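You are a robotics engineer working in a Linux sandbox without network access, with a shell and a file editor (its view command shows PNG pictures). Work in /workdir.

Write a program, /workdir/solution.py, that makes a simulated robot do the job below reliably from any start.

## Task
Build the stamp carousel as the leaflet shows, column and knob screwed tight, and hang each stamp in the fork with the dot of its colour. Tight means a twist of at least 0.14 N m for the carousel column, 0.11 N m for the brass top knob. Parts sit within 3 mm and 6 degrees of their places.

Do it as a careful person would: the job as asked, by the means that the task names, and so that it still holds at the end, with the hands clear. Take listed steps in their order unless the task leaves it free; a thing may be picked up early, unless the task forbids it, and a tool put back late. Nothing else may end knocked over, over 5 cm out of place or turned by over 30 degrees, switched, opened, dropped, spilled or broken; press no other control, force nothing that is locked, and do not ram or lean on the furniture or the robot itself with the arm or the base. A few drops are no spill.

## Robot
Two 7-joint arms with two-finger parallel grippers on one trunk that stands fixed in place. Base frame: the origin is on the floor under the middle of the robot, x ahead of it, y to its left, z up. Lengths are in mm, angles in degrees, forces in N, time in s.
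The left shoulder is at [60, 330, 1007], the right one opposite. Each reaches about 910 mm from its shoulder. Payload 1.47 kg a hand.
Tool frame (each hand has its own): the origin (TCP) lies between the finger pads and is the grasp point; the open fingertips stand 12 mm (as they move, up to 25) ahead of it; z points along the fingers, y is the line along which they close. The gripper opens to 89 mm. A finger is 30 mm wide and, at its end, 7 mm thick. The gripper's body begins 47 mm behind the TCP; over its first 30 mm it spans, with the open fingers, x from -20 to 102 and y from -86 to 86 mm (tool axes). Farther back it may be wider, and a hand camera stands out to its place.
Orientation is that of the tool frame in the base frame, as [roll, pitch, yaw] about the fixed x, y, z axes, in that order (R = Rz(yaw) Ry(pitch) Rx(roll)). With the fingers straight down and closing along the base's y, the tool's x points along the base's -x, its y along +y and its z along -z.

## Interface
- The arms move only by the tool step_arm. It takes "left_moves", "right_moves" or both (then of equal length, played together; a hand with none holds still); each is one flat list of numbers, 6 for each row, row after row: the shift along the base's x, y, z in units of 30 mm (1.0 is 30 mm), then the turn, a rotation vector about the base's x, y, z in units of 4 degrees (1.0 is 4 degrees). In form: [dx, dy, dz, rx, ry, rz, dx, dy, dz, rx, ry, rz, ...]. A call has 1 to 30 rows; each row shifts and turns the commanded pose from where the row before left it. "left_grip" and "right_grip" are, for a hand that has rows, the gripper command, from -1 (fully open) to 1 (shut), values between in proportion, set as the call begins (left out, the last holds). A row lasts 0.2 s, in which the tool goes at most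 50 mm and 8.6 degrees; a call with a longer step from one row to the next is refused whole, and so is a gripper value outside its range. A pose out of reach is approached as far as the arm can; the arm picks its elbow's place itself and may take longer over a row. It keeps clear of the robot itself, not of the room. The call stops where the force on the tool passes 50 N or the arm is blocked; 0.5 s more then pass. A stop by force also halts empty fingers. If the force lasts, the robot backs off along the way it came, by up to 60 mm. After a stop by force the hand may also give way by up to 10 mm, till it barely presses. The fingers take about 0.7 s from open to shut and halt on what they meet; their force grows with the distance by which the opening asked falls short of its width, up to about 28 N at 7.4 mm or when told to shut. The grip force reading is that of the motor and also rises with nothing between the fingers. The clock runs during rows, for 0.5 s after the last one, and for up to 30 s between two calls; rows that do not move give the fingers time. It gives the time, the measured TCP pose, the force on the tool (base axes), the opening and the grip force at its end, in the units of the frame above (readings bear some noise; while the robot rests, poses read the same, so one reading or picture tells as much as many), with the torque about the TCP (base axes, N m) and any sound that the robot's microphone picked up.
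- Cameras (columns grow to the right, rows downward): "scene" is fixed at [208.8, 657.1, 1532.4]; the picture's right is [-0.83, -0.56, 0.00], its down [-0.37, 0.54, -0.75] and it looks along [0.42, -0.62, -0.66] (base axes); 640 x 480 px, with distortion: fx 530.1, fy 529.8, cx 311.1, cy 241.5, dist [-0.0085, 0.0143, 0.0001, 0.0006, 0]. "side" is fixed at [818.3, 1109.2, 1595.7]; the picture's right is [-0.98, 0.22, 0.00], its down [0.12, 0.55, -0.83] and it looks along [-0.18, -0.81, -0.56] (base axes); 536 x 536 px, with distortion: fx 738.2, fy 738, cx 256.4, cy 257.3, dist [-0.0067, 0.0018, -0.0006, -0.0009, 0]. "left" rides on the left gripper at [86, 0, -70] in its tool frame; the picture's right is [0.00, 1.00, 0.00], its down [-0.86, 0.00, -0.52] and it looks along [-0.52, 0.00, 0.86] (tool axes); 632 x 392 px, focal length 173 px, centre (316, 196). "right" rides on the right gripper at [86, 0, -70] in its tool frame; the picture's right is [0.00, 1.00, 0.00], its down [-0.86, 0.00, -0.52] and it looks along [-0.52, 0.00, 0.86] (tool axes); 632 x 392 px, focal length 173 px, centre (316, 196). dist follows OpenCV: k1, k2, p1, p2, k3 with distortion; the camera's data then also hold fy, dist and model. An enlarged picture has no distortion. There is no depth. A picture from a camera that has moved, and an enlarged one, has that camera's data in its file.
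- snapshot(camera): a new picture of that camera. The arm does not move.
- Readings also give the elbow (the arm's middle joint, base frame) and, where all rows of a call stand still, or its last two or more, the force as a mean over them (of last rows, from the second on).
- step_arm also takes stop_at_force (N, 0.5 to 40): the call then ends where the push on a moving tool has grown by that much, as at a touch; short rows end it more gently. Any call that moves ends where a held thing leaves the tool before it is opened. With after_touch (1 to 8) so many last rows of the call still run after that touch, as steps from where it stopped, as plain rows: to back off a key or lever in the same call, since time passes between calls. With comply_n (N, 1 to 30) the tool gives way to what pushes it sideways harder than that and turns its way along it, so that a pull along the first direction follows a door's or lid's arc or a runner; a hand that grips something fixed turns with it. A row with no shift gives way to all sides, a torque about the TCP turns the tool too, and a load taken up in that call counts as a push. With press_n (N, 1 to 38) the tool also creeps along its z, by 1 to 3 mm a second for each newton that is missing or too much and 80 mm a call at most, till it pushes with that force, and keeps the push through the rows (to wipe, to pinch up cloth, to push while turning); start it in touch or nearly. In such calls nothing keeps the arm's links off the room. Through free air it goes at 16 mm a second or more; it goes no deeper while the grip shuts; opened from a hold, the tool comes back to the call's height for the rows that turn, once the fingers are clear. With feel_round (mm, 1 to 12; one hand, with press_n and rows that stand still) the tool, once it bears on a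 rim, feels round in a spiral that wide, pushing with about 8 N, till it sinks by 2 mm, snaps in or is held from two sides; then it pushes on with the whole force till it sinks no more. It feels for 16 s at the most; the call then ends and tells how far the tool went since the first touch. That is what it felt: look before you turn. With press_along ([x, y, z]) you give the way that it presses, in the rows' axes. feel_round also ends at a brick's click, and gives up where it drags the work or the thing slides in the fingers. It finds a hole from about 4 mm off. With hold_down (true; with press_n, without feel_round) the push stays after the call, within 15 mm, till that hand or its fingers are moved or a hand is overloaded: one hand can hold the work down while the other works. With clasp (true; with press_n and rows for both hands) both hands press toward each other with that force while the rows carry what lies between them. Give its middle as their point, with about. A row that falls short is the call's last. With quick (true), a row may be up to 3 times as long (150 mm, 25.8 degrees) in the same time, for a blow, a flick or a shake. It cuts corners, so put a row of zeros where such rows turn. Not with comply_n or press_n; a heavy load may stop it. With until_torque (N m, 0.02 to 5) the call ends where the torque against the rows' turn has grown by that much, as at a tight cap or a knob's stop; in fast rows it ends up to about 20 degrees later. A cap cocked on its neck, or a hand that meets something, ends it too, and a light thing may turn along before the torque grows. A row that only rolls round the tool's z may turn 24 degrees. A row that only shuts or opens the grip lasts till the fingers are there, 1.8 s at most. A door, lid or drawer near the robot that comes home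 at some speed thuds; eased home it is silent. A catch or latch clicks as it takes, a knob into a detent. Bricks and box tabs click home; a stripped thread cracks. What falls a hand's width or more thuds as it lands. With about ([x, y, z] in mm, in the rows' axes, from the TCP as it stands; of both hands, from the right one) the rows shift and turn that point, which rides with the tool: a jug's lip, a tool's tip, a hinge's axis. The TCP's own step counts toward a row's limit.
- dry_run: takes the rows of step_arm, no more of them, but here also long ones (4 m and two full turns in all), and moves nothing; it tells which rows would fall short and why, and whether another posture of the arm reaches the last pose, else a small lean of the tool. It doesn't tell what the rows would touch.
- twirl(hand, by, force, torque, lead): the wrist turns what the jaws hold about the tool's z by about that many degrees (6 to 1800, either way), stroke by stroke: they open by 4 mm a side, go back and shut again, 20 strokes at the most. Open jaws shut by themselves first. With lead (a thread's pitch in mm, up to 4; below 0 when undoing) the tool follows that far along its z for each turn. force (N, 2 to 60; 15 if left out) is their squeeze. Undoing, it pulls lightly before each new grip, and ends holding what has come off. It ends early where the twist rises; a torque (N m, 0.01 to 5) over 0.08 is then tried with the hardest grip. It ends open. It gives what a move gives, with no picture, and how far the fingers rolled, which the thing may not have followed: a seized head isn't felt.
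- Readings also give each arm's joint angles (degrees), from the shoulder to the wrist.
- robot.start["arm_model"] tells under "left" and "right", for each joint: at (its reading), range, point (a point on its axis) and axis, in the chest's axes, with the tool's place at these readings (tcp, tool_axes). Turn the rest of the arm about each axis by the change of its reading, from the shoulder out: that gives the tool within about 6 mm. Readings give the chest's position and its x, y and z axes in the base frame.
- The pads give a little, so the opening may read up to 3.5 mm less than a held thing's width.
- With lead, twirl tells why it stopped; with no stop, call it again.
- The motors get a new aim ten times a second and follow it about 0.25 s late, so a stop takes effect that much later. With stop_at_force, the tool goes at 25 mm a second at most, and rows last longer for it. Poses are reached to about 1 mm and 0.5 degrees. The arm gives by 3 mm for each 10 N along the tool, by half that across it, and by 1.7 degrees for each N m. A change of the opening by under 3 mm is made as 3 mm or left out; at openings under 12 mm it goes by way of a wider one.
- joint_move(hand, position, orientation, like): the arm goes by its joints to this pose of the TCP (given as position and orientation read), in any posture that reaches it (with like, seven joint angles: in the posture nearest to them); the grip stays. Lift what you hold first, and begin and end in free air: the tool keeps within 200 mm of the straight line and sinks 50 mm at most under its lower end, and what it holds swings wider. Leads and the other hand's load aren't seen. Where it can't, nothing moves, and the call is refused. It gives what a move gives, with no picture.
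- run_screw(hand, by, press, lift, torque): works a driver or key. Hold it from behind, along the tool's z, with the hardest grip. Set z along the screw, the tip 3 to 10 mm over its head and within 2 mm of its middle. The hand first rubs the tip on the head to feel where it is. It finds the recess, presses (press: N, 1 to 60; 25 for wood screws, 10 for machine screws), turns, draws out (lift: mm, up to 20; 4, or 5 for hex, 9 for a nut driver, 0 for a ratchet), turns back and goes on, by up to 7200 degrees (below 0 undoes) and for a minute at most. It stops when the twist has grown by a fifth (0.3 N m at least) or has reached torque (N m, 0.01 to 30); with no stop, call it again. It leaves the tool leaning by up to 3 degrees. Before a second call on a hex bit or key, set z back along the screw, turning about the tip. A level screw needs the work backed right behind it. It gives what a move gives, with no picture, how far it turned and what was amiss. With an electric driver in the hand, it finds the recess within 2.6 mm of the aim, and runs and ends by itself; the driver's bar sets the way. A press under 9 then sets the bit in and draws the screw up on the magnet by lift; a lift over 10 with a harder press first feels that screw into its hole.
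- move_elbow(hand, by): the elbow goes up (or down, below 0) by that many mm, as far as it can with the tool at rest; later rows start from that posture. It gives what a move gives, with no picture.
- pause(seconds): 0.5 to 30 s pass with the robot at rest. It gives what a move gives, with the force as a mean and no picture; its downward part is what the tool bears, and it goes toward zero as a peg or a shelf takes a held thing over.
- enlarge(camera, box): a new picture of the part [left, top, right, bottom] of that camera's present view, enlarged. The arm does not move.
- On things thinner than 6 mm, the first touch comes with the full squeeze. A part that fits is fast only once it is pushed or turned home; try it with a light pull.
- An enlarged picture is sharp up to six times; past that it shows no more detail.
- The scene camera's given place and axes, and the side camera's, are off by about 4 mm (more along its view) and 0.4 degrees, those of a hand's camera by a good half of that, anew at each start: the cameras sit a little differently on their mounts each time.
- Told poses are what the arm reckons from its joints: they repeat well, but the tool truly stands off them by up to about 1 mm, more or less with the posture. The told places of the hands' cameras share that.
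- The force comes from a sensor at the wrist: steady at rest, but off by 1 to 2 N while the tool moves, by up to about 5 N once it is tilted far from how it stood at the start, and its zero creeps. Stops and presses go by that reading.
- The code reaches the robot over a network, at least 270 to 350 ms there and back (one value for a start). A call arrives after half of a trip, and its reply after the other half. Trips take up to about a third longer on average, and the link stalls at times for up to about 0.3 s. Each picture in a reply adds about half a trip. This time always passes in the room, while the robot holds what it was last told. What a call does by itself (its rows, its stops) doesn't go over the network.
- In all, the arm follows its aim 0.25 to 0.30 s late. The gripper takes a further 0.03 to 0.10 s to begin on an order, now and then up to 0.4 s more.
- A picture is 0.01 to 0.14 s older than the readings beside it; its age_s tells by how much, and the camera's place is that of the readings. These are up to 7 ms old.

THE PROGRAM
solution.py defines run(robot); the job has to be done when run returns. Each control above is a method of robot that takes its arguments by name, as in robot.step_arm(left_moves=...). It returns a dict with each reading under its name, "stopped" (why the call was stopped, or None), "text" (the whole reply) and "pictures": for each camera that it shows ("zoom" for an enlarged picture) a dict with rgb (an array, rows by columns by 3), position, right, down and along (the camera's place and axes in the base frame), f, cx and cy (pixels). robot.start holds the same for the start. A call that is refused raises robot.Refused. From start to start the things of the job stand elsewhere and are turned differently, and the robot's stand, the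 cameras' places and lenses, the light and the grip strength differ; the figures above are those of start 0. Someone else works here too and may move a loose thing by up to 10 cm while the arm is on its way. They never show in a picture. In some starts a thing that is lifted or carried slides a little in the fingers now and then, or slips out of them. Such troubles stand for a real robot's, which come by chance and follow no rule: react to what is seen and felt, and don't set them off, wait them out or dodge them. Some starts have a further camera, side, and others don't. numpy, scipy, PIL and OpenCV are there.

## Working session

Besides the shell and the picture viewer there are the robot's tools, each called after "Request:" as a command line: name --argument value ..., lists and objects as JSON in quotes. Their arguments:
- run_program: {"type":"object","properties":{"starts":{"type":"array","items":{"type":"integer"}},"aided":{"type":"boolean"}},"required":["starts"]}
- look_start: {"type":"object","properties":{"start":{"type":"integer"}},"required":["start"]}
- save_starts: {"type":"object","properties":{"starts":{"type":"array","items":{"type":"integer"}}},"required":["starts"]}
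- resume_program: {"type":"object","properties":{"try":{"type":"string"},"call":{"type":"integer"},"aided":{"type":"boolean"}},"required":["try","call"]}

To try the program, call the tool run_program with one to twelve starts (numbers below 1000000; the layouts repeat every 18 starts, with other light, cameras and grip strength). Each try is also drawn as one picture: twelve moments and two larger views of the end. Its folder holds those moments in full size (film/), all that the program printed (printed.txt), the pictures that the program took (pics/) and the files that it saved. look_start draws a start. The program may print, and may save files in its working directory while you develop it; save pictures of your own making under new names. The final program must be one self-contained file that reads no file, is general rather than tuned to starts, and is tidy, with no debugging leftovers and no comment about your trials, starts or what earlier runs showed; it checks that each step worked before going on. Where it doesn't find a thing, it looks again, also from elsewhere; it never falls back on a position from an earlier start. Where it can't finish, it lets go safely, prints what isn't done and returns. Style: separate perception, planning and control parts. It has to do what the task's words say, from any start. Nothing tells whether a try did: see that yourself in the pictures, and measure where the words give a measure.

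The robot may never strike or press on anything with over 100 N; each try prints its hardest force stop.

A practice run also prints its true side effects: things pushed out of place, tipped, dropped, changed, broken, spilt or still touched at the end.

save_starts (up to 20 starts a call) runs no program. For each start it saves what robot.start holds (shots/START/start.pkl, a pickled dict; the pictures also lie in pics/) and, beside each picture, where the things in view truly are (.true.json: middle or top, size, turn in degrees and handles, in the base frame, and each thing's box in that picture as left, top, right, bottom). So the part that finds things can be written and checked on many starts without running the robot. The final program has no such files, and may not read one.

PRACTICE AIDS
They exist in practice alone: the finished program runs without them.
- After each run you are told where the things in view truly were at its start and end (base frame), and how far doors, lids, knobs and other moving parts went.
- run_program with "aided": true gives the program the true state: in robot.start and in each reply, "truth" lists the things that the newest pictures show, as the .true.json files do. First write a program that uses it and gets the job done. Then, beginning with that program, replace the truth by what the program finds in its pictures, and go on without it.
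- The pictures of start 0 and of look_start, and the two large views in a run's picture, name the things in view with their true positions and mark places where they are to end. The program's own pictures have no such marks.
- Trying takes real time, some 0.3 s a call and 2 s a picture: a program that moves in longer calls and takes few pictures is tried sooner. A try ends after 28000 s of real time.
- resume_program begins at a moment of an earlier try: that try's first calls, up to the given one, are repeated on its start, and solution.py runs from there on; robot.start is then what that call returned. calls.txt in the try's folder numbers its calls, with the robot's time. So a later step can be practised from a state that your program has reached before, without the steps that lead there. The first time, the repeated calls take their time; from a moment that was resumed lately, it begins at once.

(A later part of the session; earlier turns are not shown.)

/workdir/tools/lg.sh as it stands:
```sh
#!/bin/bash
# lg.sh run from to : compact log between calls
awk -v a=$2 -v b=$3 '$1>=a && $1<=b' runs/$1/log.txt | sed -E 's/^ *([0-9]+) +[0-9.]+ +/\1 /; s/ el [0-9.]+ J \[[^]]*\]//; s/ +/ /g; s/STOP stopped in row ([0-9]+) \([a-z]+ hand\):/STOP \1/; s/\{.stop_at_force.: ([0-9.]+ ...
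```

Request:
run_program --starts '[66,67,68,69,70,71,72,73,74,75,76,77]' --aided true

```text
start 66: the program ran to its end; ended at 1549 s after 587 calls; force stops 0; side effects: none; picture: runs/019_start66/film.png
truly, at the start (base frame, mm): iron carousel foot middle [537.0, -24.0, 819.0], turned 79.0 degrees; carousel wheel middle [510.0, 283.0, 811.0], turned -143.0 degrees; red office stamp middle [672.0, -211.0, 837.0], turned 78.0 degrees; yellow office stamp middle [538.0, 122.0, 837.0], turned -37.0 degrees; green office stamp middle [503.0, -244.0, 837.0], turned -156.0 degrees; blue office stamp middle [648.0, -75.0, 837.0], turned 93.0 degrees; purple office stamp middle [611.0, -147.0, 837.0], turned 147.0 degrees; black office stamp middle [498.0, -162.0, 837.0], turned -68.0 degrees; carousel column middle [701.0, 349.0, 869.0], turned -31.0 degrees; brass top knob middle [663.0, 242.0, 813.0], turned -155.0 degrees
truly, at the end (base frame, mm): iron carousel foot middle [537.0, -23.0, 819.0], turned 79.0 degrees; carousel wheel middle [537.0, -23.0, 940.0], turned 145.0 degrees; red office stamp middle [568.0, 22.0, 916.0], turned 145.0 degrees; yellow office stamp middle [513.0, 29.0, 916.0], turned -155.0 degrees; green office stamp middle [479.0, -17.0, 916.0], turned -97.0 degrees; blue office stamp middle [505.0, -69.0, 916.0], turned -35.0 degrees; purple office stamp middle [560.0, -73.0, 916.0], turned 27.0 degrees; black office stamp middle [592.0, -27.0, 916.0], turned 87.0 degrees; carousel column middle [537.0, -23.0, 894.0], turned -56.0 degrees; brass top knob middle [537.0, -23.0, 966.0], turned -153.0 degrees
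truly, parts that move: top tissue drawer slides from 0 (shut) to 336 (open) mm: 0 at the start, 0 to 0 on the way, 0 at the end; third tissue drawer slides from 0 (shut) to 336 (open) mm: 0 at the start, 0 to 0 on the way, 0 at the end; top card drawer slides from 0 (shut) to 336 (open) mm: 0 at the start, 0 to 0 on the way, 0 at the end; third card drawer slides from 0 (shut) to 336 (open) mm: 0 at the start, 0 to 0 on the way, 0 at the end
FAULTS {'knob': 107, 'yellow': 98, 'black': 81}
Trouble: the knob slipped out of the fingers
Trouble: the yellow stamp slipped out of the fingers
Trouble: the yellow stamp does not hang right
Trouble: the black stamp slipped out of the fingers
The carousel is built.
CHECK ok
end t=1548 calls=584 cpu=72

start 67: the program ran to its end; ended at 1715 s after 687 calls; force stops 0; side effects: none; picture: runs/019_start67/film.png
truly, at the start (base frame, mm): iron carousel foot middle [622.0, 132.0, 819.0], turned 83.0 degrees; carousel wheel middle [557.0, 358.0, 811.0], turned -157.0 degrees; red office stamp middle [642.0, -281.0, 837.0], turned -118.0 degrees; yellow office stamp middle [676.0, -28.0, 837.0], turned 90.0 degrees; green office stamp middle [655.0, -165.0, 837.0], turned -105.0 degrees; blue office stamp middle [520.0, -109.0, 837.0], turned 48.0 degrees; purple office stamp middle [596.0, -69.0, 837.0], turned -172.0 degrees; black office stamp middle [862.0, -207.0, 837.0], turned 95.0 degrees; carousel column middle [695.0, 301.0, 869.0], turned 9.0 degrees; brass top knob middle [748.0, 393.0, 813.0], turned 144.0 degrees
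truly, at the end (base frame, mm): iron carousel foot middle [622.0, 132.0, 819.0], turned 83.0 degrees; carousel wheel middle [621.0, 132.0, 940.0], turned -177.0 degrees; red office stamp middle [617.0, 189.0, 916.0], turned -174.0 degrees; yellow office stamp middle [571.0, 157.0, 916.0], turned -119.0 degrees; green office stamp middle [574.0, 102.0, 916.0], turned -59.0 degrees; blue office stamp middle [625.0, 76.0, 916.0], turned 4.0 degrees; purple office stamp middle [672.0, 107.0, 916.0], turned 65.0 degrees; black office stamp middle [668.0, 163.0, 916.0], turned 124.0 degrees; carousel column middle [622.0, 132.0, 894.0], turned -21.0 degrees; brass top knob middle [622.0, 132.0, 966.0], turned 105.0 degrees
truly, parts that move: top tissue drawer slides from 0 (shut) to 336 (open) mm: 0 at the start, 0 to 0 on the way, 0 at the end; top card drawer slides from 0 (shut) to 336 (open) mm: 0 at the start, 0 to 0 on the way, 0 at the end; third card drawer slides from 0 (shut) to 336 (open) mm: 0 at the start, 0 to 0 on the way, 0 at the end; third tissue drawer slides from 0 (shut) to 336 (open) mm: 0 at the start, 0 to 0 on the way, 0 at the end
FAULTS {'wheel': 115, 'green': 105, 'column': 161}
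Trouble: the column slid far in the fingers
Trouble: the wheel slipped out of the fingers
Trouble: the wheel slipped out of the fingers
Trouble: the knob slipped out of the fingers
Trouble: the knob slipped out of the fingers
Trouble: the purple stamp slipped out of the fingers
Trouble: the black stamp slipped out of the fingers
Trouble: the green stamp slipped out of the fingers
The carousel is built.
CHECK ok
end t=1714 calls=684 cpu=70

start 68: the program ran to its end; ended at 566 s after 202 calls; force stops 0; side effects: none; picture: runs/019_start68/film.png
truly, at the start (base frame, mm): iron carousel foot middle [623.0, -37.0, 819.0], turned 50.0 degrees; carousel wheel middle [576.0, 217.0, 811.0], turned -20.0 degrees; red office stamp middle [579.0, -173.0, 837.0], turned -168.0 degrees; yellow office stamp middle [580.0, -275.0, 837.0], turned -42.0 degrees; green office stamp middle [656.0, -320.0, 837.0], turned 68.0 degrees; blue office stamp middle [519.0, -164.0, 837.0], turned -39.0 degrees; purple office stamp middle [704.0, -167.0, 837.0], turned 64.0 degrees; black office stamp middle [684.0, -245.0, 837.0], turned 80.0 degrees; carousel column middle [736.0, 179.0, 869.0], turned -29.0 degrees; brass top knob middle [812.0, 247.0, 813.0], turned -9.0 degrees
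truly, at the end (base frame, mm): iron carousel foot middle [623.0, -36.0, 819.0], turned 49.0 degrees; carousel wheel middle [623.0, -37.0, 940.0], turned -121.0 degrees; red office stamp middle [579.0, -173.0, 837.0], turned -168.0 degrees; yellow office stamp middle [580.0, -275.0, 837.0], turned -42.0 degrees; green office stamp middle [656.0, -320.0, 837.0], turned 68.0 degrees; blue office stamp middle [519.0, -164.0, 837.0], turned -39.0 degrees; purple office stamp middle [704.0, -167.0, 837.0], turned 64.0 degrees; black office stamp middle [684.0, -245.0, 837.0], turned 80.0 degrees; carousel column middle [623.0, -36.0, 894.0], turned -43.0 degrees; brass top knob middle [605.0, 39.0, 813.0], turned -125.0 degrees
truly, parts that move: top tissue drawer slides from 0 (shut) to 336 (open) mm: 0 at the start, 0 to 0 on the way, 0 at the end; top card drawer slides from 0 (shut) to 336 (open) mm: 0 at the start, 0 to 0 on the way, 0 at the end; third card drawer slides from 0 (shut) to 336 (open) mm: 0 at the start, 0 to 0 on the way, 0 at the end; third tissue drawer slides from 0 (shut) to 336 (open) mm: 0 at the start, 0 to 0 on the way, 0 at the end
FAULTS {'wheel': 47, 'purple': 108, 'knob': 85}
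Trouble: the wheel slipped out of the fingers
Trouble: the knob slipped out of the fingers
Trouble: the fallen knob can't be stood up
Trouble: the fallen knob can't be stood up
Trouble: the fallen knob can't be stood up
Trouble: the fallen knob can't be stood up
Trouble: the fallen knob can't be stood up
Trouble: the fallen knob can't be stood up
Not done: screw the knob on, hang the red stamp, hang the yellow stamp, hang the green stamp, hang the blue stamp, hang the purple stamp, hang the black stamp
CHECK knob [-18.  75.  -6.] red [  87.3  -79.  -150.2    0. ] yellow [186.2 -79.  -31.8   0. ] green [229.3 -79.   61.4   0. ] blue [108.3 -79.    0.1   0. ] purple [ 97.4 -79.   32.3   0. ] black [161.1 -79.   63.7   0. ]
end t=564 calls=199 cpu=47

start 69: the program ran to its end; ended at 765 s after 290 calls; force stops 0; side effects: none; picture: runs/019_start69/film.png
truly, at the start (base frame, mm): iron carousel foot middle [636.0, 35.0, 819.0], turned -118.0 degrees; carousel wheel middle [600.0, 239.0, 811.0], turned -102.0 degrees; red office stamp middle [697.0, -302.0, 837.0], turned 118.0 degrees; yellow office stamp middle [612.0, -160.0, 837.0], turned 122.0 degrees; green office stamp middle [797.0, -360.0, 837.0], turned 129.0 degrees; blue office stamp middle [688.0, -137.0, 837.0], turned 114.0 degrees; purple office stamp middle [623.0, -296.0, 837.0], turned -150.0 degrees; black office stamp middle [511.0, -245.0, 837.0], turned 74.0 degrees; carousel column middle [731.0, 237.0, 869.0], turned -12.0 degrees; brass top knob middle [735.0, 178.0, 813.0], turned 115.0 degrees
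truly, at the end (base frame, mm): iron carousel foot middle [636.0, 35.0, 819.0], turned -118.0 degrees; carousel wheel middle [567.0, 249.0, 811.0], turned 146.0 degrees; red office stamp middle [697.0, -302.0, 837.0], turned 118.0 degrees; yellow office stamp middle [612.0, -160.0, 837.0], turned 122.0 degrees; green office stamp middle [797.0, -360.0, 837.0], turned 129.0 degrees; blue office stamp middle [688.0, -137.0, 837.0], turned 114.0 degrees; purple office stamp middle [623.0, -296.0, 837.0], turned -150.0 degrees; black office stamp middle [511.0, -245.0, 837.0], turned 74.0 degrees; carousel column middle [636.0, 35.0, 894.0], turned -20.0 degrees; brass top knob middle [735.0, 178.0, 813.0], turned 115.0 degrees
truly, parts that move: top card drawer slides from 0 (shut) to 336 (open) mm: 0 at the start, 0 to 0 on the way, 0 at the end; top tissue drawer slides from 0 (shut) to 336 (open) mm: 0 at the start, 0 to 0 on the way, 0 at the end; third tissue drawer slides from 0 (shut) to 336 (open) mm: 0 at the start, 0 to 0 on the way, 0 at the end; third card drawer slides from 0 (shut) to 336 (open) mm: 0 at the start, 0 to 0 on the way, 0 at the end
FAULTS {'wheel': 24, 'purple': 97, 'knob': 89}
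Trouble: the wheel slipped out of the fingers
Trouble: the wheel was not found
Trouble: the wheel was not found
Trouble: the wheel was not found
Trouble: the wheel was not found
Trouble: the wheel was not found
Trouble: the wheel was not found
Not done: put the wheel on, screw the knob on, hang the red stamp, hang the yellow stamp, hang the green stamp, hang the blue stamp, hang the purple stamp, hang the black stamp
CHECK wheel [-69. 214.  -8.] knob [ 99. 143.  -6.] red [285.9 -79.  107.7   0. ] yellow [139.9 -79.  129.    0. ] green [370.  -79.  106.8   0. ] blue [123.1 -79.   97.2   0. ] purple [ 274.7  -79.  -147.8    0. ] black [250.  -79.   98.1   0. ]
end t=764 calls=287 cpu=82

start 70: the program ran to its end; ended at 1938 s after 743 calls; force stops 0; side effects: none; picture: runs/019_start70/film.png
truly, at the start (base frame, mm): iron carousel foot middle [632.0, -96.0, 819.0], turned -90.0 degrees; carousel wheel middle [554.0, 178.0, 811.0], turned 53.0 degrees; red office stamp middle [470.0, -305.0, 837.0], turned -179.0 degrees; yellow office stamp middle [517.0, -123.0, 837.0], turned -60.0 degrees; green office stamp middle [599.0, 29.0, 837.0], turned -132.0 degrees; blue office stamp middle [693.0, -325.0, 837.0], turned 100.0 degrees; purple office stamp middle [566.0, -251.0, 837.0], turned 100.0 degrees; black office stamp middle [575.0, -365.0, 837.0], turned -17.0 degrees; carousel column middle [730.0, 196.0, 869.0], turned -11.0 degrees; brass top knob middle [489.0, -64.0, 813.0], turned -94.0 degrees
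truly, at the end (base frame, mm): iron carousel foot middle [632.0, -96.0, 819.0], turned -90.0 degrees; carousel wheel middle [632.0, -96.0, 940.0], turned 12.0 degrees; red office stamp middle [642.0, -150.0, 916.0], turned 9.0 degrees; yellow office stamp middle [684.0, -114.0, 916.0], turned 68.0 degrees; green office stamp middle [674.0, -59.0, 916.0], turned -48.0 degrees; blue office stamp middle [621.0, -39.0, 916.0], turned -169.0 degrees; purple office stamp middle [578.0, -77.0, 916.0], turned -109.0 degrees; black office stamp middle [591.0, -133.0, 916.0], turned -50.0 degrees; carousel column middle [632.0, -96.0, 894.0], turned -12.0 degrees; brass top knob middle [632.0, -96.0, 966.0], turned 162.0 degrees
truly, parts that move: top tissue drawer slides from 0 (shut) to 336 (open) mm: 0 at the start, 0 to 0 on the way, 0 at the end; top card drawer slides from 0 (shut) to 336 (open) mm: 0 at the start, 0 to 0 on the way, 0 at the end; third tissue drawer slides from 0 (shut) to 336 (open) mm: 0 at the start, 0 to 0 on the way, 0 at the end; third card drawer slides from 0 (shut) to 336 (open) mm: 0 at the start, 0 to 0 on the way, 0 at the end
FAULTS {'wheel': 126, 'green': 101, 'column': 175}
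Trouble: the column slid far in the fingers
Trouble: the green stamp slipped out of the fingers
Trouble: the wheel slipped out of the fingers
Trouble: the black stamp slipped out of the fingers
Trouble: the black stamp could not be taken
Trouble: the fingers met something on the way to the black stamp
Trouble: the green stamp does not hang right
Trouble: no hand can get at the green stamp
Trouble: no hand can get at the green stamp
Trouble: the yellow stamp does not hang right
Trouble: no hand can get at the green stamp
Trouble: no hand can get at the green stamp
Trouble: no hand can get at the green stamp
Trouble: no hand can get at the green stamp
Trouble: no hand can get at the green stamp
Trouble: no hand can get at the green stamp
Trouble: no hand can get at the green stamp
Trouble: no hand can get at the green stamp
Trouble: no hand can get at the green stamp
Not done: hang the green stamp
CHECK green [  -0.6    0.  -179.4    0. ]
end t=1937 calls=740 cpu=138

start 71: the program ran to its end; ended at 765 s after 294 calls; force stops 0; side effects: none; picture: runs/019_start71/film.png
truly, at the start (base frame, mm): iron carousel foot middle [660.0, 102.0, 819.0], turned -95.0 degrees; carousel wheel middle [595.0, 364.0, 811.0], turned -50.0 degrees; red office stamp middle [523.0, -99.0, 837.0], turned -32.0 degrees; yellow office stamp middle [635.0, -80.0, 837.0], turned -180.0 degrees; green office stamp middle [633.0, -167.0, 837.0], turned 99.0 degrees; blue office stamp middle [543.0, 39.0, 837.0], turned 62.0 degrees; purple office stamp middle [670.0, -254.0, 837.0], turned 163.0 degrees; black office stamp middle [560.0, -49.0, 837.0], turned -5.0 degrees; carousel column middle [742.0, 352.0, 869.0], turned -19.0 degrees; brass top knob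 middle [690.0, -28.0, 813.0], turned -148.0 degrees
truly, at the end (base frame, mm): iron carousel foot middle [660.0, 102.0, 819.0], turned -95.0 degrees; carousel wheel middle [625.0, 250.0, 811.0], turned 95.0 degrees; red office stamp middle [523.0, -99.0, 837.0], turned -32.0 degrees; yellow office stamp middle [635.0, -80.0, 837.0], turned -180.0 degrees; green office stamp middle [633.0, -167.0, 837.0], turned 99.0 degrees; blue office stamp middle [543.0, 39.0, 837.0], turned 62.0 degrees; purple office stamp middle [670.0, -254.0, 837.0], turned 163.0 degrees; black office stamp middle [560.0, -49.0, 837.0], turned -5.0 degrees; carousel column middle [660.0, 102.0, 894.0], turned -31.0 degrees; brass top knob middle [690.0, -28.0, 813.0], turned -148.0 degrees
truly, parts that move: top tissue drawer slides from 0 (shut) to 336 (open) mm: 0 at the start, 0 to 0 on the way, 0 at the end; top card drawer slides from 0 (shut) to 336 (open) mm: 0 at the start, 0 to 0 on the way, 0 at the end; third tissue drawer slides from 0 (shut) to 336 (open) mm: 0 at the start, 0 to 0 on the way, 0 at the end; third card drawer slides from 0 (shut) to 336 (open) mm: 0 at the start, 0 to 0 on the way, 0 at the end
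FAULTS {'wheel': 26, 'purple': 116, 'knob': 71}
Trouble: the wheel slipped out of the fingers
Trouble: the wheel was not found
Trouble: the wheel was not found
Trouble: the wheel was not found
Trouble: the wheel was not found
Trouble: the wheel was not found
Trouble: the wheel was not found
Not done: put the wheel on, screw the knob on, hang the red stamp, hang the yellow stamp, hang the green stamp, hang the blue stamp, hang the purple stamp, hang the black stamp
CHECK wheel [-35. 148.  -8.] knob [  30. -130.   -6.] red [186.6 -79.    2.3   0. ] yellow [ 127.1  -79.  -172.2    0. ] green [213.8 -79.  104.7   0. ] blue [ 76.3 -79.  123.7   0. ] purple [299.5 -79.  161.4   0. ] black [124.5 -79.   28.5   0. ]
end t=764 calls=291 cpu=86

start 72: the program ran to its end; ended at 2641 s after 826 calls; force stops 0; side effects: wj stamp black on the floor; picture: runs/019_start72/film.png
truly, at the start (base frame, mm): iron carousel foot middle [675.0, 92.0, 819.0], turned 159.0 degrees; carousel wheel middle [571.0, 346.0, 811.0], turned -111.0 degrees; red office stamp middle [589.0, -125.0, 837.0], turned -68.0 degrees; yellow office stamp middle [521.0, 45.0, 837.0], turned 61.0 degrees; green office stamp middle [586.0, -257.0, 837.0], turned 92.0 degrees; blue office stamp middle [708.0, -124.0, 837.0], turned -100.0 degrees; purple office stamp middle [733.0, -284.0, 837.0], turned 148.0 degrees; black office stamp middle [790.0, -194.0, 837.0], turned -102.0 degrees; carousel column middle [729.0, 321.0, 869.0], turned 5.0 degrees; brass top knob middle [761.0, 393.0, 813.0], turned 35.0 degrees
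truly, at the end (base frame, mm): iron carousel foot middle [675.0, 93.0, 819.0], turned 158.0 degrees; carousel wheel middle [675.0, 93.0, 940.0], turned -29.0 degrees; red office stamp middle [648.0, 43.0, 916.0], turned -29.0 degrees; yellow office stamp middle [703.0, 45.0, 916.0], turned 31.0 degrees; green office stamp middle [730.0, 95.0, 916.0], turned 93.0 degrees; blue office stamp middle [702.0, 144.0, 916.0], turned 154.0 degrees; purple office stamp middle [645.0, 142.0, 916.0], turned -149.0 degrees; black office stamp middle [398.0, -112.0, 16.0], turned -7.0 degrees; carousel column middle [675.0, 93.0, 894.0], turned -4.0 degrees; brass top knob middle [675.0, 93.0, 966.0], turned 7.0 degrees
truly, parts that move: top tissue drawer slides from 0 (shut) to 336 (open) mm: 0 at the start, 0 to 0 on the way, 0 at the end; third tissue drawer slides from 0 (shut) to 336 (open) mm: 0 at the start, 0 to 0 on the way, 0 at the end; top card drawer slides from 0 (shut) to 336 (open) mm: 0 at the start, 0 to 0 on the way, 0 at the end; third card drawer slides from 0 (shut) to 336 (open) mm: 0 at the start, 0 to 0 on the way, 0 at the end
FAULTS {'knob': 159, 'yellow': 114, 'black': 78}
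Trouble: the wheel slipped out of the fingers
Trouble: the knob slipped out of the fingers
Trouble: the black stamp slipped out of the fingers
Trouble: no hand can get at the black stamp
Trouble: no hand can get at the black stamp
Trouble: the yellow stamp slipped out of the fingers
Trouble: the black stamp was not found
Trouble: the black stamp was not found
Trouble: the black stamp was not found
Trouble: the black stamp was not found
Trouble: the grip on the black stamp failed
Trouble: the black stamp was not found
Trouble: the black stamp was not found
Trouble: the black stamp was not found
Trouble: the black stamp was not found
Not done: hang the black stamp
CHECK black [ 288.  -900.    46.5   99. ]
end t=2640 calls=823 cpu=729

start 73: the program ran to its end; ended at 1632 s after 627 calls; force stops 0; side effects: none; picture: runs/019_start73/film.png
truly, at the start (base frame, mm): iron carousel foot middle [564.0, 144.0, 819.0], turned 4.0 degrees; carousel wheel middle [544.0, 399.0, 811.0], turned 3.0 degrees; red office stamp middle [717.0, -266.0, 837.0], turned -61.0 degrees; yellow office stamp middle [586.0, -14.0, 837.0], turned -32.0 degrees; green office stamp middle [654.0, -170.0, 837.0], turned 91.0 degrees; blue office stamp middle [509.0, -265.0, 837.0], turned -53.0 degrees; purple office stamp middle [565.0, -79.0, 837.0], turned -97.0 degrees; black office stamp middle [475.0, -63.0, 837.0], turned -99.0 degrees; carousel column middle [700.0, 287.0, 869.0], turned -37.0 degrees; brass top knob middle [465.0, 159.0, 813.0], turned -12.0 degrees
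truly, at the end (base frame, mm): iron carousel foot middle [564.0, 144.0, 819.0], turned 4.0 degrees; carousel wheel middle [564.0, 144.0, 940.0], turned -117.0 degrees; red office stamp middle [515.0, 169.0, 916.0], turned -119.0 degrees; yellow office stamp middle [518.0, 114.0, 916.0], turned -59.0 degrees; green office stamp middle [567.0, 88.0, 916.0], turned 1.0 degrees; blue office stamp middle [616.0, 118.0, 916.0], turned 63.0 degrees; purple office stamp middle [611.0, 174.0, 916.0], turned 122.0 degrees; black office stamp middle [562.0, 199.0, 916.0], turned -177.0 degrees; carousel column middle [564.0, 144.0, 894.0], turned -80.0 degrees; brass top knob middle [564.0, 144.0, 966.0], turned -42.0 degrees
truly, parts that move: top tissue drawer slides from 0 (shut) to 336 (open) mm: 0 at the start, 0 to 0 on the way, 0 at the end; top card drawer slides from 0 (shut) to 336 (open) mm: 0 at the start, 0 to 0 on the way, 0 at the end; third tissue drawer slides from 0 (shut) to 336 (open) mm: 0 at the start, 0 to 0 on the way, 0 at the end; third card drawer slides from 0 (shut) to 336 (open) mm: 0 at the start, 0 to 0 on the way, 0 at the end
FAULTS {'wheel': 116, 'green': 123, 'column': 190}
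Trouble: the column slid far in the fingers
Trouble: the wheel slipped out of the fingers
Trouble: the yellow stamp slipped out of the fingers
Trouble: the green stamp slipped out of the fingers
Trouble: the green stamp slipped out of the fingers
Trouble: the green stamp slipped out of the fingers
Trouble: the green stamp does not hang right
The carousel is built.
CHECK ok
end t=1631 calls=624 cpu=67

start 74: the program ran to its end; ended at 985 s after 372 calls; force stops 0; side effects: none; picture: runs/019_start74/film.png
truly, at the start (base frame, mm): iron carousel foot middle [675.0, -134.0, 819.0], turned 20.0 degrees; carousel wheel middle [645.0, 46.0, 811.0], turned -97.0 degrees; red office stamp middle [700.0, -414.0, 837.0], turned 88.0 degrees; yellow office stamp middle [656.0, -276.0, 837.0], turned 103.0 degrees; green office stamp middle [728.0, -305.0, 837.0], turned 15.0 degrees; blue office stamp middle [556.0, -230.0, 837.0], turned 102.0 degrees; purple office stamp middle [609.0, -394.0, 837.0], turned -97.0 degrees; black office stamp middle [762.0, -408.0, 837.0], turned 86.0 degrees; carousel column middle [765.0, 55.0, 869.0], turned -32.0 degrees; brass top knob middle [695.0, 166.0, 813.0], turned -161.0 degrees
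truly, at the end (base frame, mm): iron carousel foot middle [675.0, -135.0, 819.0], turned 20.0 degrees; carousel wheel middle [666.0, -107.0, 892.0], turned -155.0 degrees; red office stamp middle [700.0, -414.0, 837.0], turned 88.0 degrees; yellow office stamp middle [656.0, -276.0, 837.0], turned 103.0 degrees; green office stamp middle [728.0, -305.0, 837.0], turned 15.0 degrees; blue office stamp middle [556.0, -230.0, 837.0], turned 102.0 degrees; purple office stamp middle [609.0, -394.0, 837.0], turned -97.0 degrees; black office stamp middle [762.0, -408.0, 837.0], turned 86.0 degrees; carousel column middle [675.0, -135.0, 894.0], turned -88.0 degrees; brass top knob middle [695.0, 166.0, 813.0], turned -161.0 degrees
truly, parts that move: top tissue drawer slides from 0 (shut) to 336 (open) mm: 0 at the start, 0 to 0 on the way, 0 at the end; top card drawer slides from 0 (shut) to 336 (open) mm: 0 at the start, 0 to 0 on the way, 0 at the end; third tissue drawer slides from 0 (shut) to 336 (open) mm: 0 at the start, 0 to 0 on the way, 0 at the end
FAULTS {'wheel': 33, 'purple': 101, 'knob': 96}
Trouble: the column is not felt to be right down
Trouble: the column is not felt to be right down
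Trouble: the column is not felt to be right down
Trouble: the column is not felt to be right down
Trouble: the column is not felt to be right down
Trouble: the wheel slipped out of the fingers
Trouble: the wheel was not found
Trouble: the wheel was not found
Trouble: the wheel was not found
Trouble: the wheel was not found
Trouble: the wheel was not found
Trouble: the wheel was not found
Not done: put the wheel on, screw the knob on, hang the red stamp, hang the yellow stamp, hang the green stamp, hang the blue stamp, hang the purple stamp, hang the black stamp
CHECK wheel [-9. 28. 73.] knob [ 20. 301.  -6.] red [223.5 -79.   82.9   0. ] yellow [ 85.7 -79.  110.7   0. ] green [121.5 -79.   -2.3   0. ] blue [ 95.7 -79.  153.4   0. ] purple [210.7 -79.  -82.7   0. ] black [229.9 -79.   68.3   0. ]
end t=983 calls=369 cpu=85

start 75: the program ran to its end; ended at 579 s after 201 calls; force stops 0; side effects: none; picture: runs/019_start75/film.png
truly, at the start (base frame, mm): iron carousel foot middle [635.0, 9.0, 819.0], turned -103.0 degrees; carousel wheel middle [521.0, 196.0, 811.0], turned -94.0 degrees; red office stamp middle [501.0, -100.0, 837.0], turned 30.0 degrees; yellow office stamp middle [552.0, -230.0, 837.0], turned -14.0 degrees; green office stamp middle [647.0, -271.0, 837.0], turned -20.0 degrees; blue office stamp middle [740.0, -239.0, 837.0], turned 115.0 degrees; purple office stamp middle [469.0, 45.0, 837.0], turned 125.0 degrees; black office stamp middle [639.0, -119.0, 837.0], turned -118.0 degrees; carousel column middle [675.0, 300.0, 869.0], turned 31.0 degrees; brass top knob middle [579.0, 311.0, 813.0], turned -70.0 degrees
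truly, at the end (base frame, mm): iron carousel foot middle [635.0, 9.0, 819.0], turned -103.0 degrees; carousel wheel middle [635.0, 9.0, 940.0], turned -135.0 degrees; red office stamp middle [501.0, -100.0, 837.0], turned 30.0 degrees; yellow office stamp middle [552.0, -230.0, 837.0], turned -14.0 degrees; green office stamp middle [647.0, -271.0, 837.0], turned -20.0 degrees; blue office stamp middle [740.0, -239.0, 837.0], turned 115.0 degrees; purple office stamp middle [469.0, 45.0, 837.0], turned 125.0 degrees; black office stamp middle [633.0, -158.0, 837.0], turned -120.0 degrees; carousel column middle [635.0, 9.0, 894.0], turned 1.0 degrees; brass top knob middle [589.0, 98.0, 813.0], turned -98.0 degrees
truly, parts that move: top tissue drawer slides from 0 (shut) to 336 (open) mm: 0 at the start, 0 to 0 on the way, 0 at the end; third tissue drawer slides from 0 (shut) to 336 (open) mm: 0 at the start, 0 to 0 on the way, 0 at the end; top card drawer slides from 0 (shut) to 336 (open) mm: 0 at the start, 0 to 0 on the way, 0 at the end; third card drawer slides from 0 (shut) to 336 (open) mm: 0 at the start, 0 to 0 on the way, 0 at the end
FAULTS {'knob': 102, 'yellow': 98, 'black': 82}
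Trouble: the knob slipped out of the fingers
Trouble: there is no free way for the left hand
Trouble: there is no free way for the left hand
Trouble: there is no free way for the left hand
Trouble: there is no free way for the left hand
Trouble: there is no free way for the left hand
Trouble: there is no free way for the left hand
Not done: screw the knob on, hang the red stamp, hang the yellow stamp, hang the green stamp, hang the blue stamp, hang the purple stamp, hang the black stamp
CHECK knob [-46.  89.  -6.] red [116.1 -79.   80.9   0. ] yellow [196.4 -79.    5.2   0. ] green [223.7 -79.  -22.5   0. ] blue [212.7 -79.   92.1   0. ] purple [ 113.3  -79.  -132.8    0. ] black [ 110.4  -79.  -119.3    0. ]
end t=578 calls=198 cpu=44

start 76: the program ran to its end; ended at 817 s after 296 calls; force stops 0; side effects: none; picture: runs/019_start76/film.png
truly, at the start (base frame, mm): iron carousel foot middle [518.0, 159.0, 819.0], turned 121.0 degrees; carousel wheel middle [470.0, 353.0, 811.0], turned -1.0 degrees; red office stamp middle [568.0, -129.0, 837.0], turned 140.0 degrees; yellow office stamp middle [626.0, -33.0, 837.0], turned -90.0 degrees; green office stamp middle [436.0, -83.0, 837.0], turned -120.0 degrees; blue office stamp middle [725.0, -192.0, 837.0], turned -54.0 degrees; purple office stamp middle [421.0, -213.0, 837.0], turned 175.0 degrees; black office stamp middle [393.0, 113.0, 837.0], turned 106.0 degrees; carousel column middle [729.0, 373.0, 869.0], turned -27.0 degrees; brass top knob middle [624.0, 286.0, 813.0], turned -22.0 degrees
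truly, at the end (base frame, mm): iron carousel foot middle [518.0, 159.0, 819.0], turned 121.0 degrees; carousel wheel middle [517.0, 190.0, 891.0], turned -21.0 degrees; red office stamp middle [568.0, -129.0, 837.0], turned 140.0 degrees; yellow office stamp middle [626.0, -33.0, 837.0], turned -90.0 degrees; green office stamp middle [436.0, -83.0, 837.0], turned -120.0 degrees; blue office stamp middle [725.0, -192.0, 837.0], turned -54.0 degrees; purple office stamp middle [421.0, -213.0, 837.0], turned 175.0 degrees; black office stamp middle [393.0, 113.0, 837.0], turned 106.0 degrees; carousel column middle [518.0, 159.0, 894.0], turned -147.0 degrees; brass top knob middle [624.0, 286.0, 813.0], turned -22.0 degrees
truly, parts that move: top tissue drawer slides from 0 (shut) to 336 (open) mm: 0 at the start, 0 to 0 on the way, 0 at the end; top card drawer slides from 0 (shut) to 336 (open) mm: 0 at the start, 0 to 0 on the way, 0 at the end; third card drawer slides from 0 (shut) to 336 (open) mm: 0 at the start, 0 to 0 on the way, 0 at the end
FAULTS {'wheel': 22, 'purple': 95, 'knob': 81}
Trouble: the right hand did not get there (stopped in row 8 (right hand): the arm was blocked (forearm on something outside); the commanded pose is now the measured one)
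Trouble: the wheel slipped out of the fingers
Trouble: the wheel was not found
Trouble: the wheel was not found
Trouble: the wheel was not found
Trouble: the wheel was not found
Trouble: the wheel was not found
Trouble: the wheel was not found
Not done: put the wheel on, screw the knob on, hang the red stamp, hang the yellow stamp, hang the green stamp, hang the blue stamp, hang the purple stamp, hang the black stamp
CHECK wheel [-1. 31. 72.] knob [106. 127.  -6.] red [235.7 -79.  130.2   0. ] yellow [ 163.7  -79.  -119.4    0. ] green [ 198.9  -79.  -101.3    0. ] blue [350.9 -79.  -84.5   0. ] purple [ 327.8  -79.  -170.4    0. ] black [ 76.6 -79.  175.8   0. ]
end t=815 calls=293 cpu=91

start 77: the program ran to its end; ended at 1392 s after 510 calls; force stops 0; side effects: none; picture: runs/019_start77/film.png
truly, at the start (base frame, mm): iron carousel foot middle [621.0, -10.0, 819.0], turned -95.0 degrees; carousel wheel middle [578.0, 172.0, 811.0], turned 89.0 degrees; red office stamp middle [561.0, -188.0, 837.0], turned 28.0 degrees; yellow office stamp middle [652.0, -177.0, 837.0], turned -145.0 degrees; green office stamp middle [632.0, -342.0, 837.0], turned -3.0 degrees; blue office stamp middle [468.0, 69.0, 837.0], turned 102.0 degrees; purple office stamp middle [523.0, -245.0, 837.0], turned 137.0 degrees; black office stamp middle [539.0, -313.0, 837.0], turned 58.0 degrees; carousel column middle [683.0, 173.0, 869.0], turned -14.0 degrees; brass top knob middle [801.0, 284.0, 813.0], turned 83.0 degrees
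truly, at the end (base frame, mm): iron carousel foot middle [622.0, -10.0, 819.0], turned -96.0 degrees; carousel wheel middle [622.0, -10.0, 940.0], turned 118.0 degrees; red office stamp middle [672.0, 18.0, 916.0], turned 120.0 degrees; yellow office stamp middle [623.0, 47.0, 916.0], turned -179.0 degrees; green office stamp middle [575.0, 21.0, 916.0], turned -120.0 degrees; blue office stamp middle [572.0, -36.0, 916.0], turned -61.0 degrees; purple office stamp middle [620.0, -65.0, 916.0], turned -2.0 degrees; black office stamp middle [669.0, -38.0, 916.0], turned 61.0 degrees; carousel column middle [622.0, -10.0, 894.0], turned 0.0 degrees; brass top knob middle [622.0, -10.0, 965.0], turned -131.0 degrees
truly, parts that move: top tissue drawer slides from 0 (shut) to 336 (open) mm: 0 at the start, 0 to 0 on the way, 0 at the end; third tissue drawer slides from 0 (shut) to 336 (open) mm: 0 at the start, 0 to 0 on the way, 0 at the end; top card drawer slides from 0 (shut) to 336 (open) mm: 0 at the start, 0 to 0 on the way, 0 at the end; third card drawer slides from 0 (shut) to 336 (open) mm: 0 at the start, 0 to 0 on the way, 0 at the end
FAULTS {'red': 129, 'knob': 56, 'blue': 144}
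Trouble: the knob slipped out of the fingers
Trouble: the red stamp slipped out of the fingers
Trouble: the blue stamp slipped out of the fingers
The carousel is built.
CHECK ok
end t=1390 calls=507 cpu=60
```

```bash
cd /workdir; grep -n "PRINT" runs/019_start74/log.txt | head -3; grep -n "PRINT" runs/019_start76/log.txt | head -3; tools/lg.sh 019_start74 76 125 175 | grep -v "route\|seen\|poke" | head -90
```

```text
131: 106  349.1  PRINT Trouble: the column is not felt to be right down
153: 122  390.9  PRINT Trouble: the column is not felt to be right down
175: 138  432.8  PRINT Trouble: the column is not felt to be right down
44:  48  119.1  PRINT Trouble: the right hand did not get there (stopped in row 8 (right hand): the arm was blocked (forearm on something outside); the commanded pose is now the measured one)
166: 128  403.6  PRINT Trouble: the wheel slipped out of the fingers
201: 157  471.9  PRINT Trouble: the wheel was not found
77 > grip column [ 0. -0. 105.5] -180.0/180.0 22.00
78 . r 5 [ 658.1 -333.5 972.2 0.2 -0.1] F [ 0. 0.1 -0.1] tw 0.000 w 43.3 
79 . r 18 f4.0 [ 657.9 -333.3 906.4 0.2 -0.1] F [0. 0.5 0.3] tw 0.000 w 43.3 
80 . r 3 [ 658. -333.2 906.7 0.2 0. ] F [-0.1 0.3 0.3] tw -0.000 w 43.3 
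81 . r 1 {'right_grip': 1.0} [ 658. -333.2 906.7 0.2 0. ] F [0.2 0.3 0.1] tw 0.010 w 22.1 
82 . r 6 [ 658.2 -332.6 929.2 0.2 -0.3] F [ 0. 0.2 -1.2] tw 0.000 w 22.1 
83 load column d [-0. 0. -0.18] rot [ 0. -0. 0.] end [-0. 0. -0.18] w 22.1 ERR [1.21 0.14 0.18] yaw 0.0 tilt 0
83 < pick True 
83 < fetch [ 675.6 -134.3 824. ] 15.0/0.0 
83 > thread_on column [ 675.6 -134.3 824. ] 15.0/0.0 5.50
84 . r 18 [ 675.3 -133.9 968.2 15.1 0. ] F [ 0.1 0.1 -1.2] tw -0.000 w 22.1 
85 load column d [-0. -0. 0.18] rot [ 0. -0. 0.] end [-0. -0. 0.18] w 22.1 ERR [ 1.56 -0.09 -0. ] yaw 0.0 tilt 0
86 . r 6 [ 675.4 -133.8 954.6 15.1 0. ] F [ 0. 0.2 -1.2] tw -0.000 w 22.1 
87 . r 3 [ 674.4 -131.2 954.5 15.1 0. ] F [ 0.2 0.3 -1.1] tw -0.000 w 22.1 
88 . r 13 f3.0 [ 674.6 -131. 944.2 15.1 0. ] F [0.2 0.4 0.3] tw -0.000 w 22.1 STOP 11 touch
89 . r 3 [ 674.6 -131. 946.8 15.1 0. ] F [ 0. 0.1 -1.5] tw -0.000 w 22.1 
90 . r 3 [ 675.4 -133.8 946.7 15.1 0. ] F [-0.1 0. -1.3] tw 0.000 w 22.1 
91 . r 8 f3.0 [ 675.3 -134.1 940.4 15.1 0.2] F [ 0.8 -0.7 -1.6] tw -0.000 w 22.1 
92 . r 8 f3.0 [ 676.2 -135. 935.6 15.1 0.2] F [ 3.1 -0.2 -1.8] tw 0.010 w 22.1 STOP 6 touch
93 . r 1 {'right_grip': 0.011235955056179803} [ 675.5 -134.1 935.7 15.1 0.2] F [0. 0.1 0.2] tw 0.010 w 44.1 
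94 . r 4 [ 676.1 -134.7 935.6 15.1 0.2] F [0.2 0.3 0. ] tw 0.010 w 44.1 
95 . r twirl 0 {'by': 720, 'force': 25, 'torque': 0.2, 'lead': 1.25} [ 675.2 -135.2 932.4 14.9 0.7] F [0.3 0.3 0. ] tw 0.010 w 32.8 ('fingers rolled', 720.0) 
96 . r twirl 0 {'by': 720, 'force': 25, 'torque': 0.2, 'lead': 1.25} [ 674.7 -135.7 929.5 17.9 1.2] F [0.3 0.2 0. ] tw 0.000 w 32.8 ('fingers rolled', 701.0) STOP the twist at
96 > tighten column 0.20
97 . r 7 [ 676.9 -134.7 929.6 37.4 -0.1] F [0.2 0.3 0. ] tw -0.000 w 33.2 
98 . r 1 {'right_grip': 1.0} [ 676.6 -134.2 929.7 37.4 -0.1] F [-0.8 1.4 0.1] tw -0.020 w 22.1 
99 . r 3 [ 676.5 -134.4 929.7 35.2 -0.2] F [-0.6 0.6 -0.1] tw -0.210 w 22.1 
99 < tighten 0.21 
100 . r 1 {'right_grip': 0.011235955056179803} [ 676.7 -134.8 929.8 34.9 -0.2] F [ 0.1 0.3 -0.1] tw 0.000 w 44.1 
101 . r 8 [ 676.6 -134.7 1006.5 35. -0.2] F [ 0.2 0.4 -0.1] tw 0.000 w 44.1 
101 > feel_top column
102 . r 6 [ 677. -135. 1002.8 17.8 -0.3] F [0.5 0.3 0. ] tw 0.010 w 44.1 
103 . r 1 {'right_grip': 1.0} [ 677. -134.9 1002.7 17.5 -0.3] F [0.2 0.4 0.2] tw 0.000 w 0.0 
104 . r 4 [ 676.3 -134.9 998.8 17.5 0.4] F [0.4 0.5 0. ] tw -0.000 w 0.0 
105 . r 17 f2.5 [ 676.6 -134.6 985.4 17.5 0.4] F [0.6 0.5 1.6] tw -0.000 w 0.0 
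106 . r 5 [ 676.4 -134.8 1004. 17.5 0.2] F [ 0.1 0.5 -0.2] tw -0.000 w 0.0 
106 PRINT Trouble: the column is not felt to be right down
106 > recover
107 . r 13 f6.0 [ 676.6 -135.2 1049.3 17.5 0.2] F [ 0.2 0.4 -0.1] tw 0.010 w 0.0 
107 > fasten column
108 . r 1 {'right_grip': 0.011235955056179803} [ 676.6 -135.3 1049.3 17.5 0.2] F [0.3 0.2 0. ] tw 0.010 w 44.1 
109 . r 5 [ 676.3 -135.2 1017.7 17.5 0.2] F [ 0. 0.4 -0.1] tw -0.000 w 44.1 
110 . r 8 [ 676.8 -134.7 930. 17.5 -0.3] F [0.3 0.4 0.1] tw 0.000 w 44.1 
111 . r twirl 0 {'by': 720, 'force': 25, 'torque': 0.2, 'lead': 1.25} [ 677.1 -134.9 930.2 15.3 -0.2] F [0.3 0.4 0. ] tw -0.010 w 32.8 ('fingers rolled', 1.0) STOP the twist a
111 > tighten column 0.20
112 . r 7 [ 676.7 -135. 928.9 37.6 -0.2] F [0.2 0.3 0. ] tw 0.010 w 32.8 
113 . r 1 {'right_grip': 1.0} [ 676.5 -134.6 929.1 37.6 -0.2] F [-0.5 1.1 0.2] tw 0.010 w 22.1 
114 . r 3 [ 676.7 -134.5 929. 35.5 -0.1] F [-1.7 1.9 0. ] tw -0.180 w 22.1 
115 . r 3 [ 676.6 -134.6 929. 33. -0.1] F [-1.8 1.1 0.4] tw -0.210 w 21.6 
115 < tighten 0.22 
116 . r 1 {'right_grip': 0.011235955056179803} [ 676.8 -134.9 929.2 32.5 -0.1] F [0.5 0.3 0. ] tw -0.010 w 44.1 
117 . r 8 [ 677. -135. 1006.2 32.5 -0.1] F [ 0.2 0.4 -0.1] tw 0.010 w 44.1 
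117 > feel_top column
118 . r 6 [ 677.4 -134.8 1002.6 17.7 -0.1] F [0.4 0.5 0.1] tw 0.010 w 44.1 
119 . r 1 {'right_grip': 1.0} [ 677.4 -134.8 1002.7 17.7 -0.1] F [ 0.3 0.4 -0.1] tw 0.010 w 0.0 
120 . r 4 [ 677.2 -134.4 998.9 17.7 -0.1] F [0.2 0.3 0.1] tw -0.010 w 0.0 
121 . r 17 f2.5 [ 676.6 -134.6 985.4 17.6 0.4] F [0. 0.3 1.9] tw -0.000 w 0.0 
122 . r 5 [ 676.7 -134. 1004.5 17.7 0.3] F [ 0.5 0.5 -0.3] tw -0.000 w 0.0 
122 PRINT Trouble: the column is not felt to be right down
122 > recover
123 . r 13 f6.0 [ 676.9 -135. 1049.8 17.7 0.3] F [ 0.4 0.5 -0.2] tw 0.010 w 0.0 
123 > fasten column
124 . r 1 {'right_grip': 0.011235955056179803} [ 676.9 -135.2 1049.7 17.2 0.3] F [ 0.4 0.6 -0.3] tw 0.010 w 44.1 
125 . r 5 [ 676.2 -135.9 1016.8 17.2 -0.1] F [ 0.3 0.4 -0.3] tw 0.000 w 44.1 
```

```bash
cd /workdir && for d in runs/017_* runs/019_*; do echo -n "$d: "; awk '/> feel_top/{p=$NF; f=1} f&&/stop_at_force.: 2.5/{l=$0; sub(/.*F \[/,"",l); sub(/\].*/,"",l); n=split(l,a," "); fz=a[n]} f&&/< feel_top/{printf "%s %s (%s); ",p,$NF,fz; f=0} f&&/PRINT/{printf "%s NONE (%s); ",p,fz; f=0}' $d/log.txt; echo; done; tools/lg.sh 019_start76 40 56 220; grep -n "^ *4[6-9] " runs/019_start76/log.txt | grep " \. " | cut -c1-200
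```

```text
runs/017_start54: column -1.20 (0.2); knob -0.90 (0.4); 
runs/017_start55: column -0.89 (0.7); knob -0.80 (1.3); 
runs/017_start56: 
runs/017_start57: column -0.79 (0.9); knob -0.80 (1.2); 
runs/017_start58: column -0.70 (0.3); knob -0.30 (0.2); 
runs/017_start59: column -0.79 (0.7); knob -0.60 (0.8); 
runs/017_start60: column -0.90 (0.7); knob -0.80 (0.5); 
runs/017_start61: column -0.70 (0.6); knob -0.60 (0.3); 
runs/017_start62: column -1.00 (0.2); knob -0.70 (0.2); 
runs/017_start63: column -0.79 (0.4); knob -0.40 (0.3); 
runs/017_start64: column -0.50 (0.4); knob -0.40 (0.1); 
runs/017_start65: column -0.90 (0.2); knob -0.50 (-0.2); 
runs/019_start66: column -1.40 (0.7); knob -0.90 (0.7); 
runs/019_start67: column -0.89 (0.4); knob -0.30 (0.4); 
runs/019_start68: column -0.80 (0.6); 
runs/019_start69: column -1.10 (1.2); 
runs/019_start70: column -1.10 (0.7); knob -0.80 (0.7); 
runs/019_start71: column -1.10 (0.3); 
runs/019_start72: column -0.80 (0.4); knob -0.70 (0.5); 
runs/019_start73: column -1.10 (0.7); knob -0.80 (0.6); 
runs/019_start74: column NONE (1.6); column NONE (1.9); column NONE (2.1); column NONE (1.9); column NONE (2.2); column -2.99 (0.6); 
runs/019_start75: column -0.89 (1.); 
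runs/019_start76: column -0.90 (0.6); 
runs/019_start77: column -0.80 (-0.1); knob -0.85 (0.1); 
41 . r 13 [536.4 95.3 973.3 106.8 -0.1] F [ 0.3 -0.1 0.3] tw 0.010 w 88.7 
43 . r 11 [467.7 179.3 971.2 156.7 0.1] F [0. 0. 0.4] tw 0.010 w 88.7 
44 < calibrate None cam [ 0.04 0.09 -0.78] [-0.18 -0.19 0.1 ] foot ERR [ 0.34 -0.18 0. ] yaw 0.0 tilt 0
44 === STEP 1 call 44
44 > take_stock
44 > survey 
45 . r 30 [ 470.2 -59.3 1120.2 0.1 35. ] F [-0.7 0.5 -0.1] tw -0.004 w 88.7 
46 . r 1 [ 470.2 -59.2 1120.2 0.1 35. ] F [-0.7 0.6 0. ] tw -0.012 w 88.7 
48 . r 12 [ 458.4 -224.8 1120.4 0.2 35.1] F [-0.8 0.1 -0.3] tw -0.022 w 88.7 STOP 8 the arm was blocked (forearm on something outside)
48 PRINT Trouble: the right hand did not get there (stopped in row 8 (right hand): the arm was blocked (forearm on something outside); the commanded pose is now the measured one)
48 > recover
48 > take_stock
48 > survey 
48 > park
49 . r 12 [ 458.4 -227.2 1133.9 -0.5 33.1] F [-0.5 -0.1 0.1] tw -0.022 w 88.7 STOP 4 the arm was blocked (forearm on something outside)
50 . r joint 0 {'position': [400.0, -500.0, 1130.0], 'orientation': [180.0, 0.0, -24.999999999999996], 'like': [-26.56505117707799, 0.0, 0.0, 130.2, -0.0, 73.6, 0.0]} [ 399.7 -500.2 1130.4 -24.9 -0.1] F [0. 0. 0.4] tw 0.
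51 . r 17 [ 470.6 -60. 1119.7 -0.2 35. ] F [-0.6 0.1 -0.3] tw -0.016 w 88.7 
53 . r 12 [ 451. -330.4 1120.1 -0.2 35. ] F [-0.8 0.1 0. ] tw -0.010 w 88.7 
54 > park
55 . r 10 [ 399.7 -499.9 1129.4 -24.9 0.3] F [ 0.2 -0.1 -0.1] tw 0.000 w 88.7 
56 . l 10 [ 449.9 329.5 1120.8 0.1 35.1] F [ 0. -0.4 0. ] tw -0.015 w 88.7 
42:  46  116.2    . r step_ 1  [ 470.2  -59.2 1120.2    0.1   35. ] F [-0.7  0.6  0. ] tw -0.012 w 88.7 el 1291.0 J [-89. 140. -48.  63.  67.] 
43:  48  119.1    . r step_ 12  [ 458.4 -224.8 1120.4    0.2   35.1] F [-0.8  0.1 -0.3] tw -0.022 w 88.7 el 1223.9 J [-104.  144.  -56.   70.   56.] STOP stopped in row 8 (right hand): the arm was blo
49:  49  121.4     . r step_ 12  [ 458.4 -227.2 1133.9   -0.5   33.1] F [-0.5 -0.1  0.1] tw -0.022 w 88.7 el 1229.9 J [-102.  144.  -53.   74.   55.] STOP stopped in row 4 (right hand): the arm was bl
```

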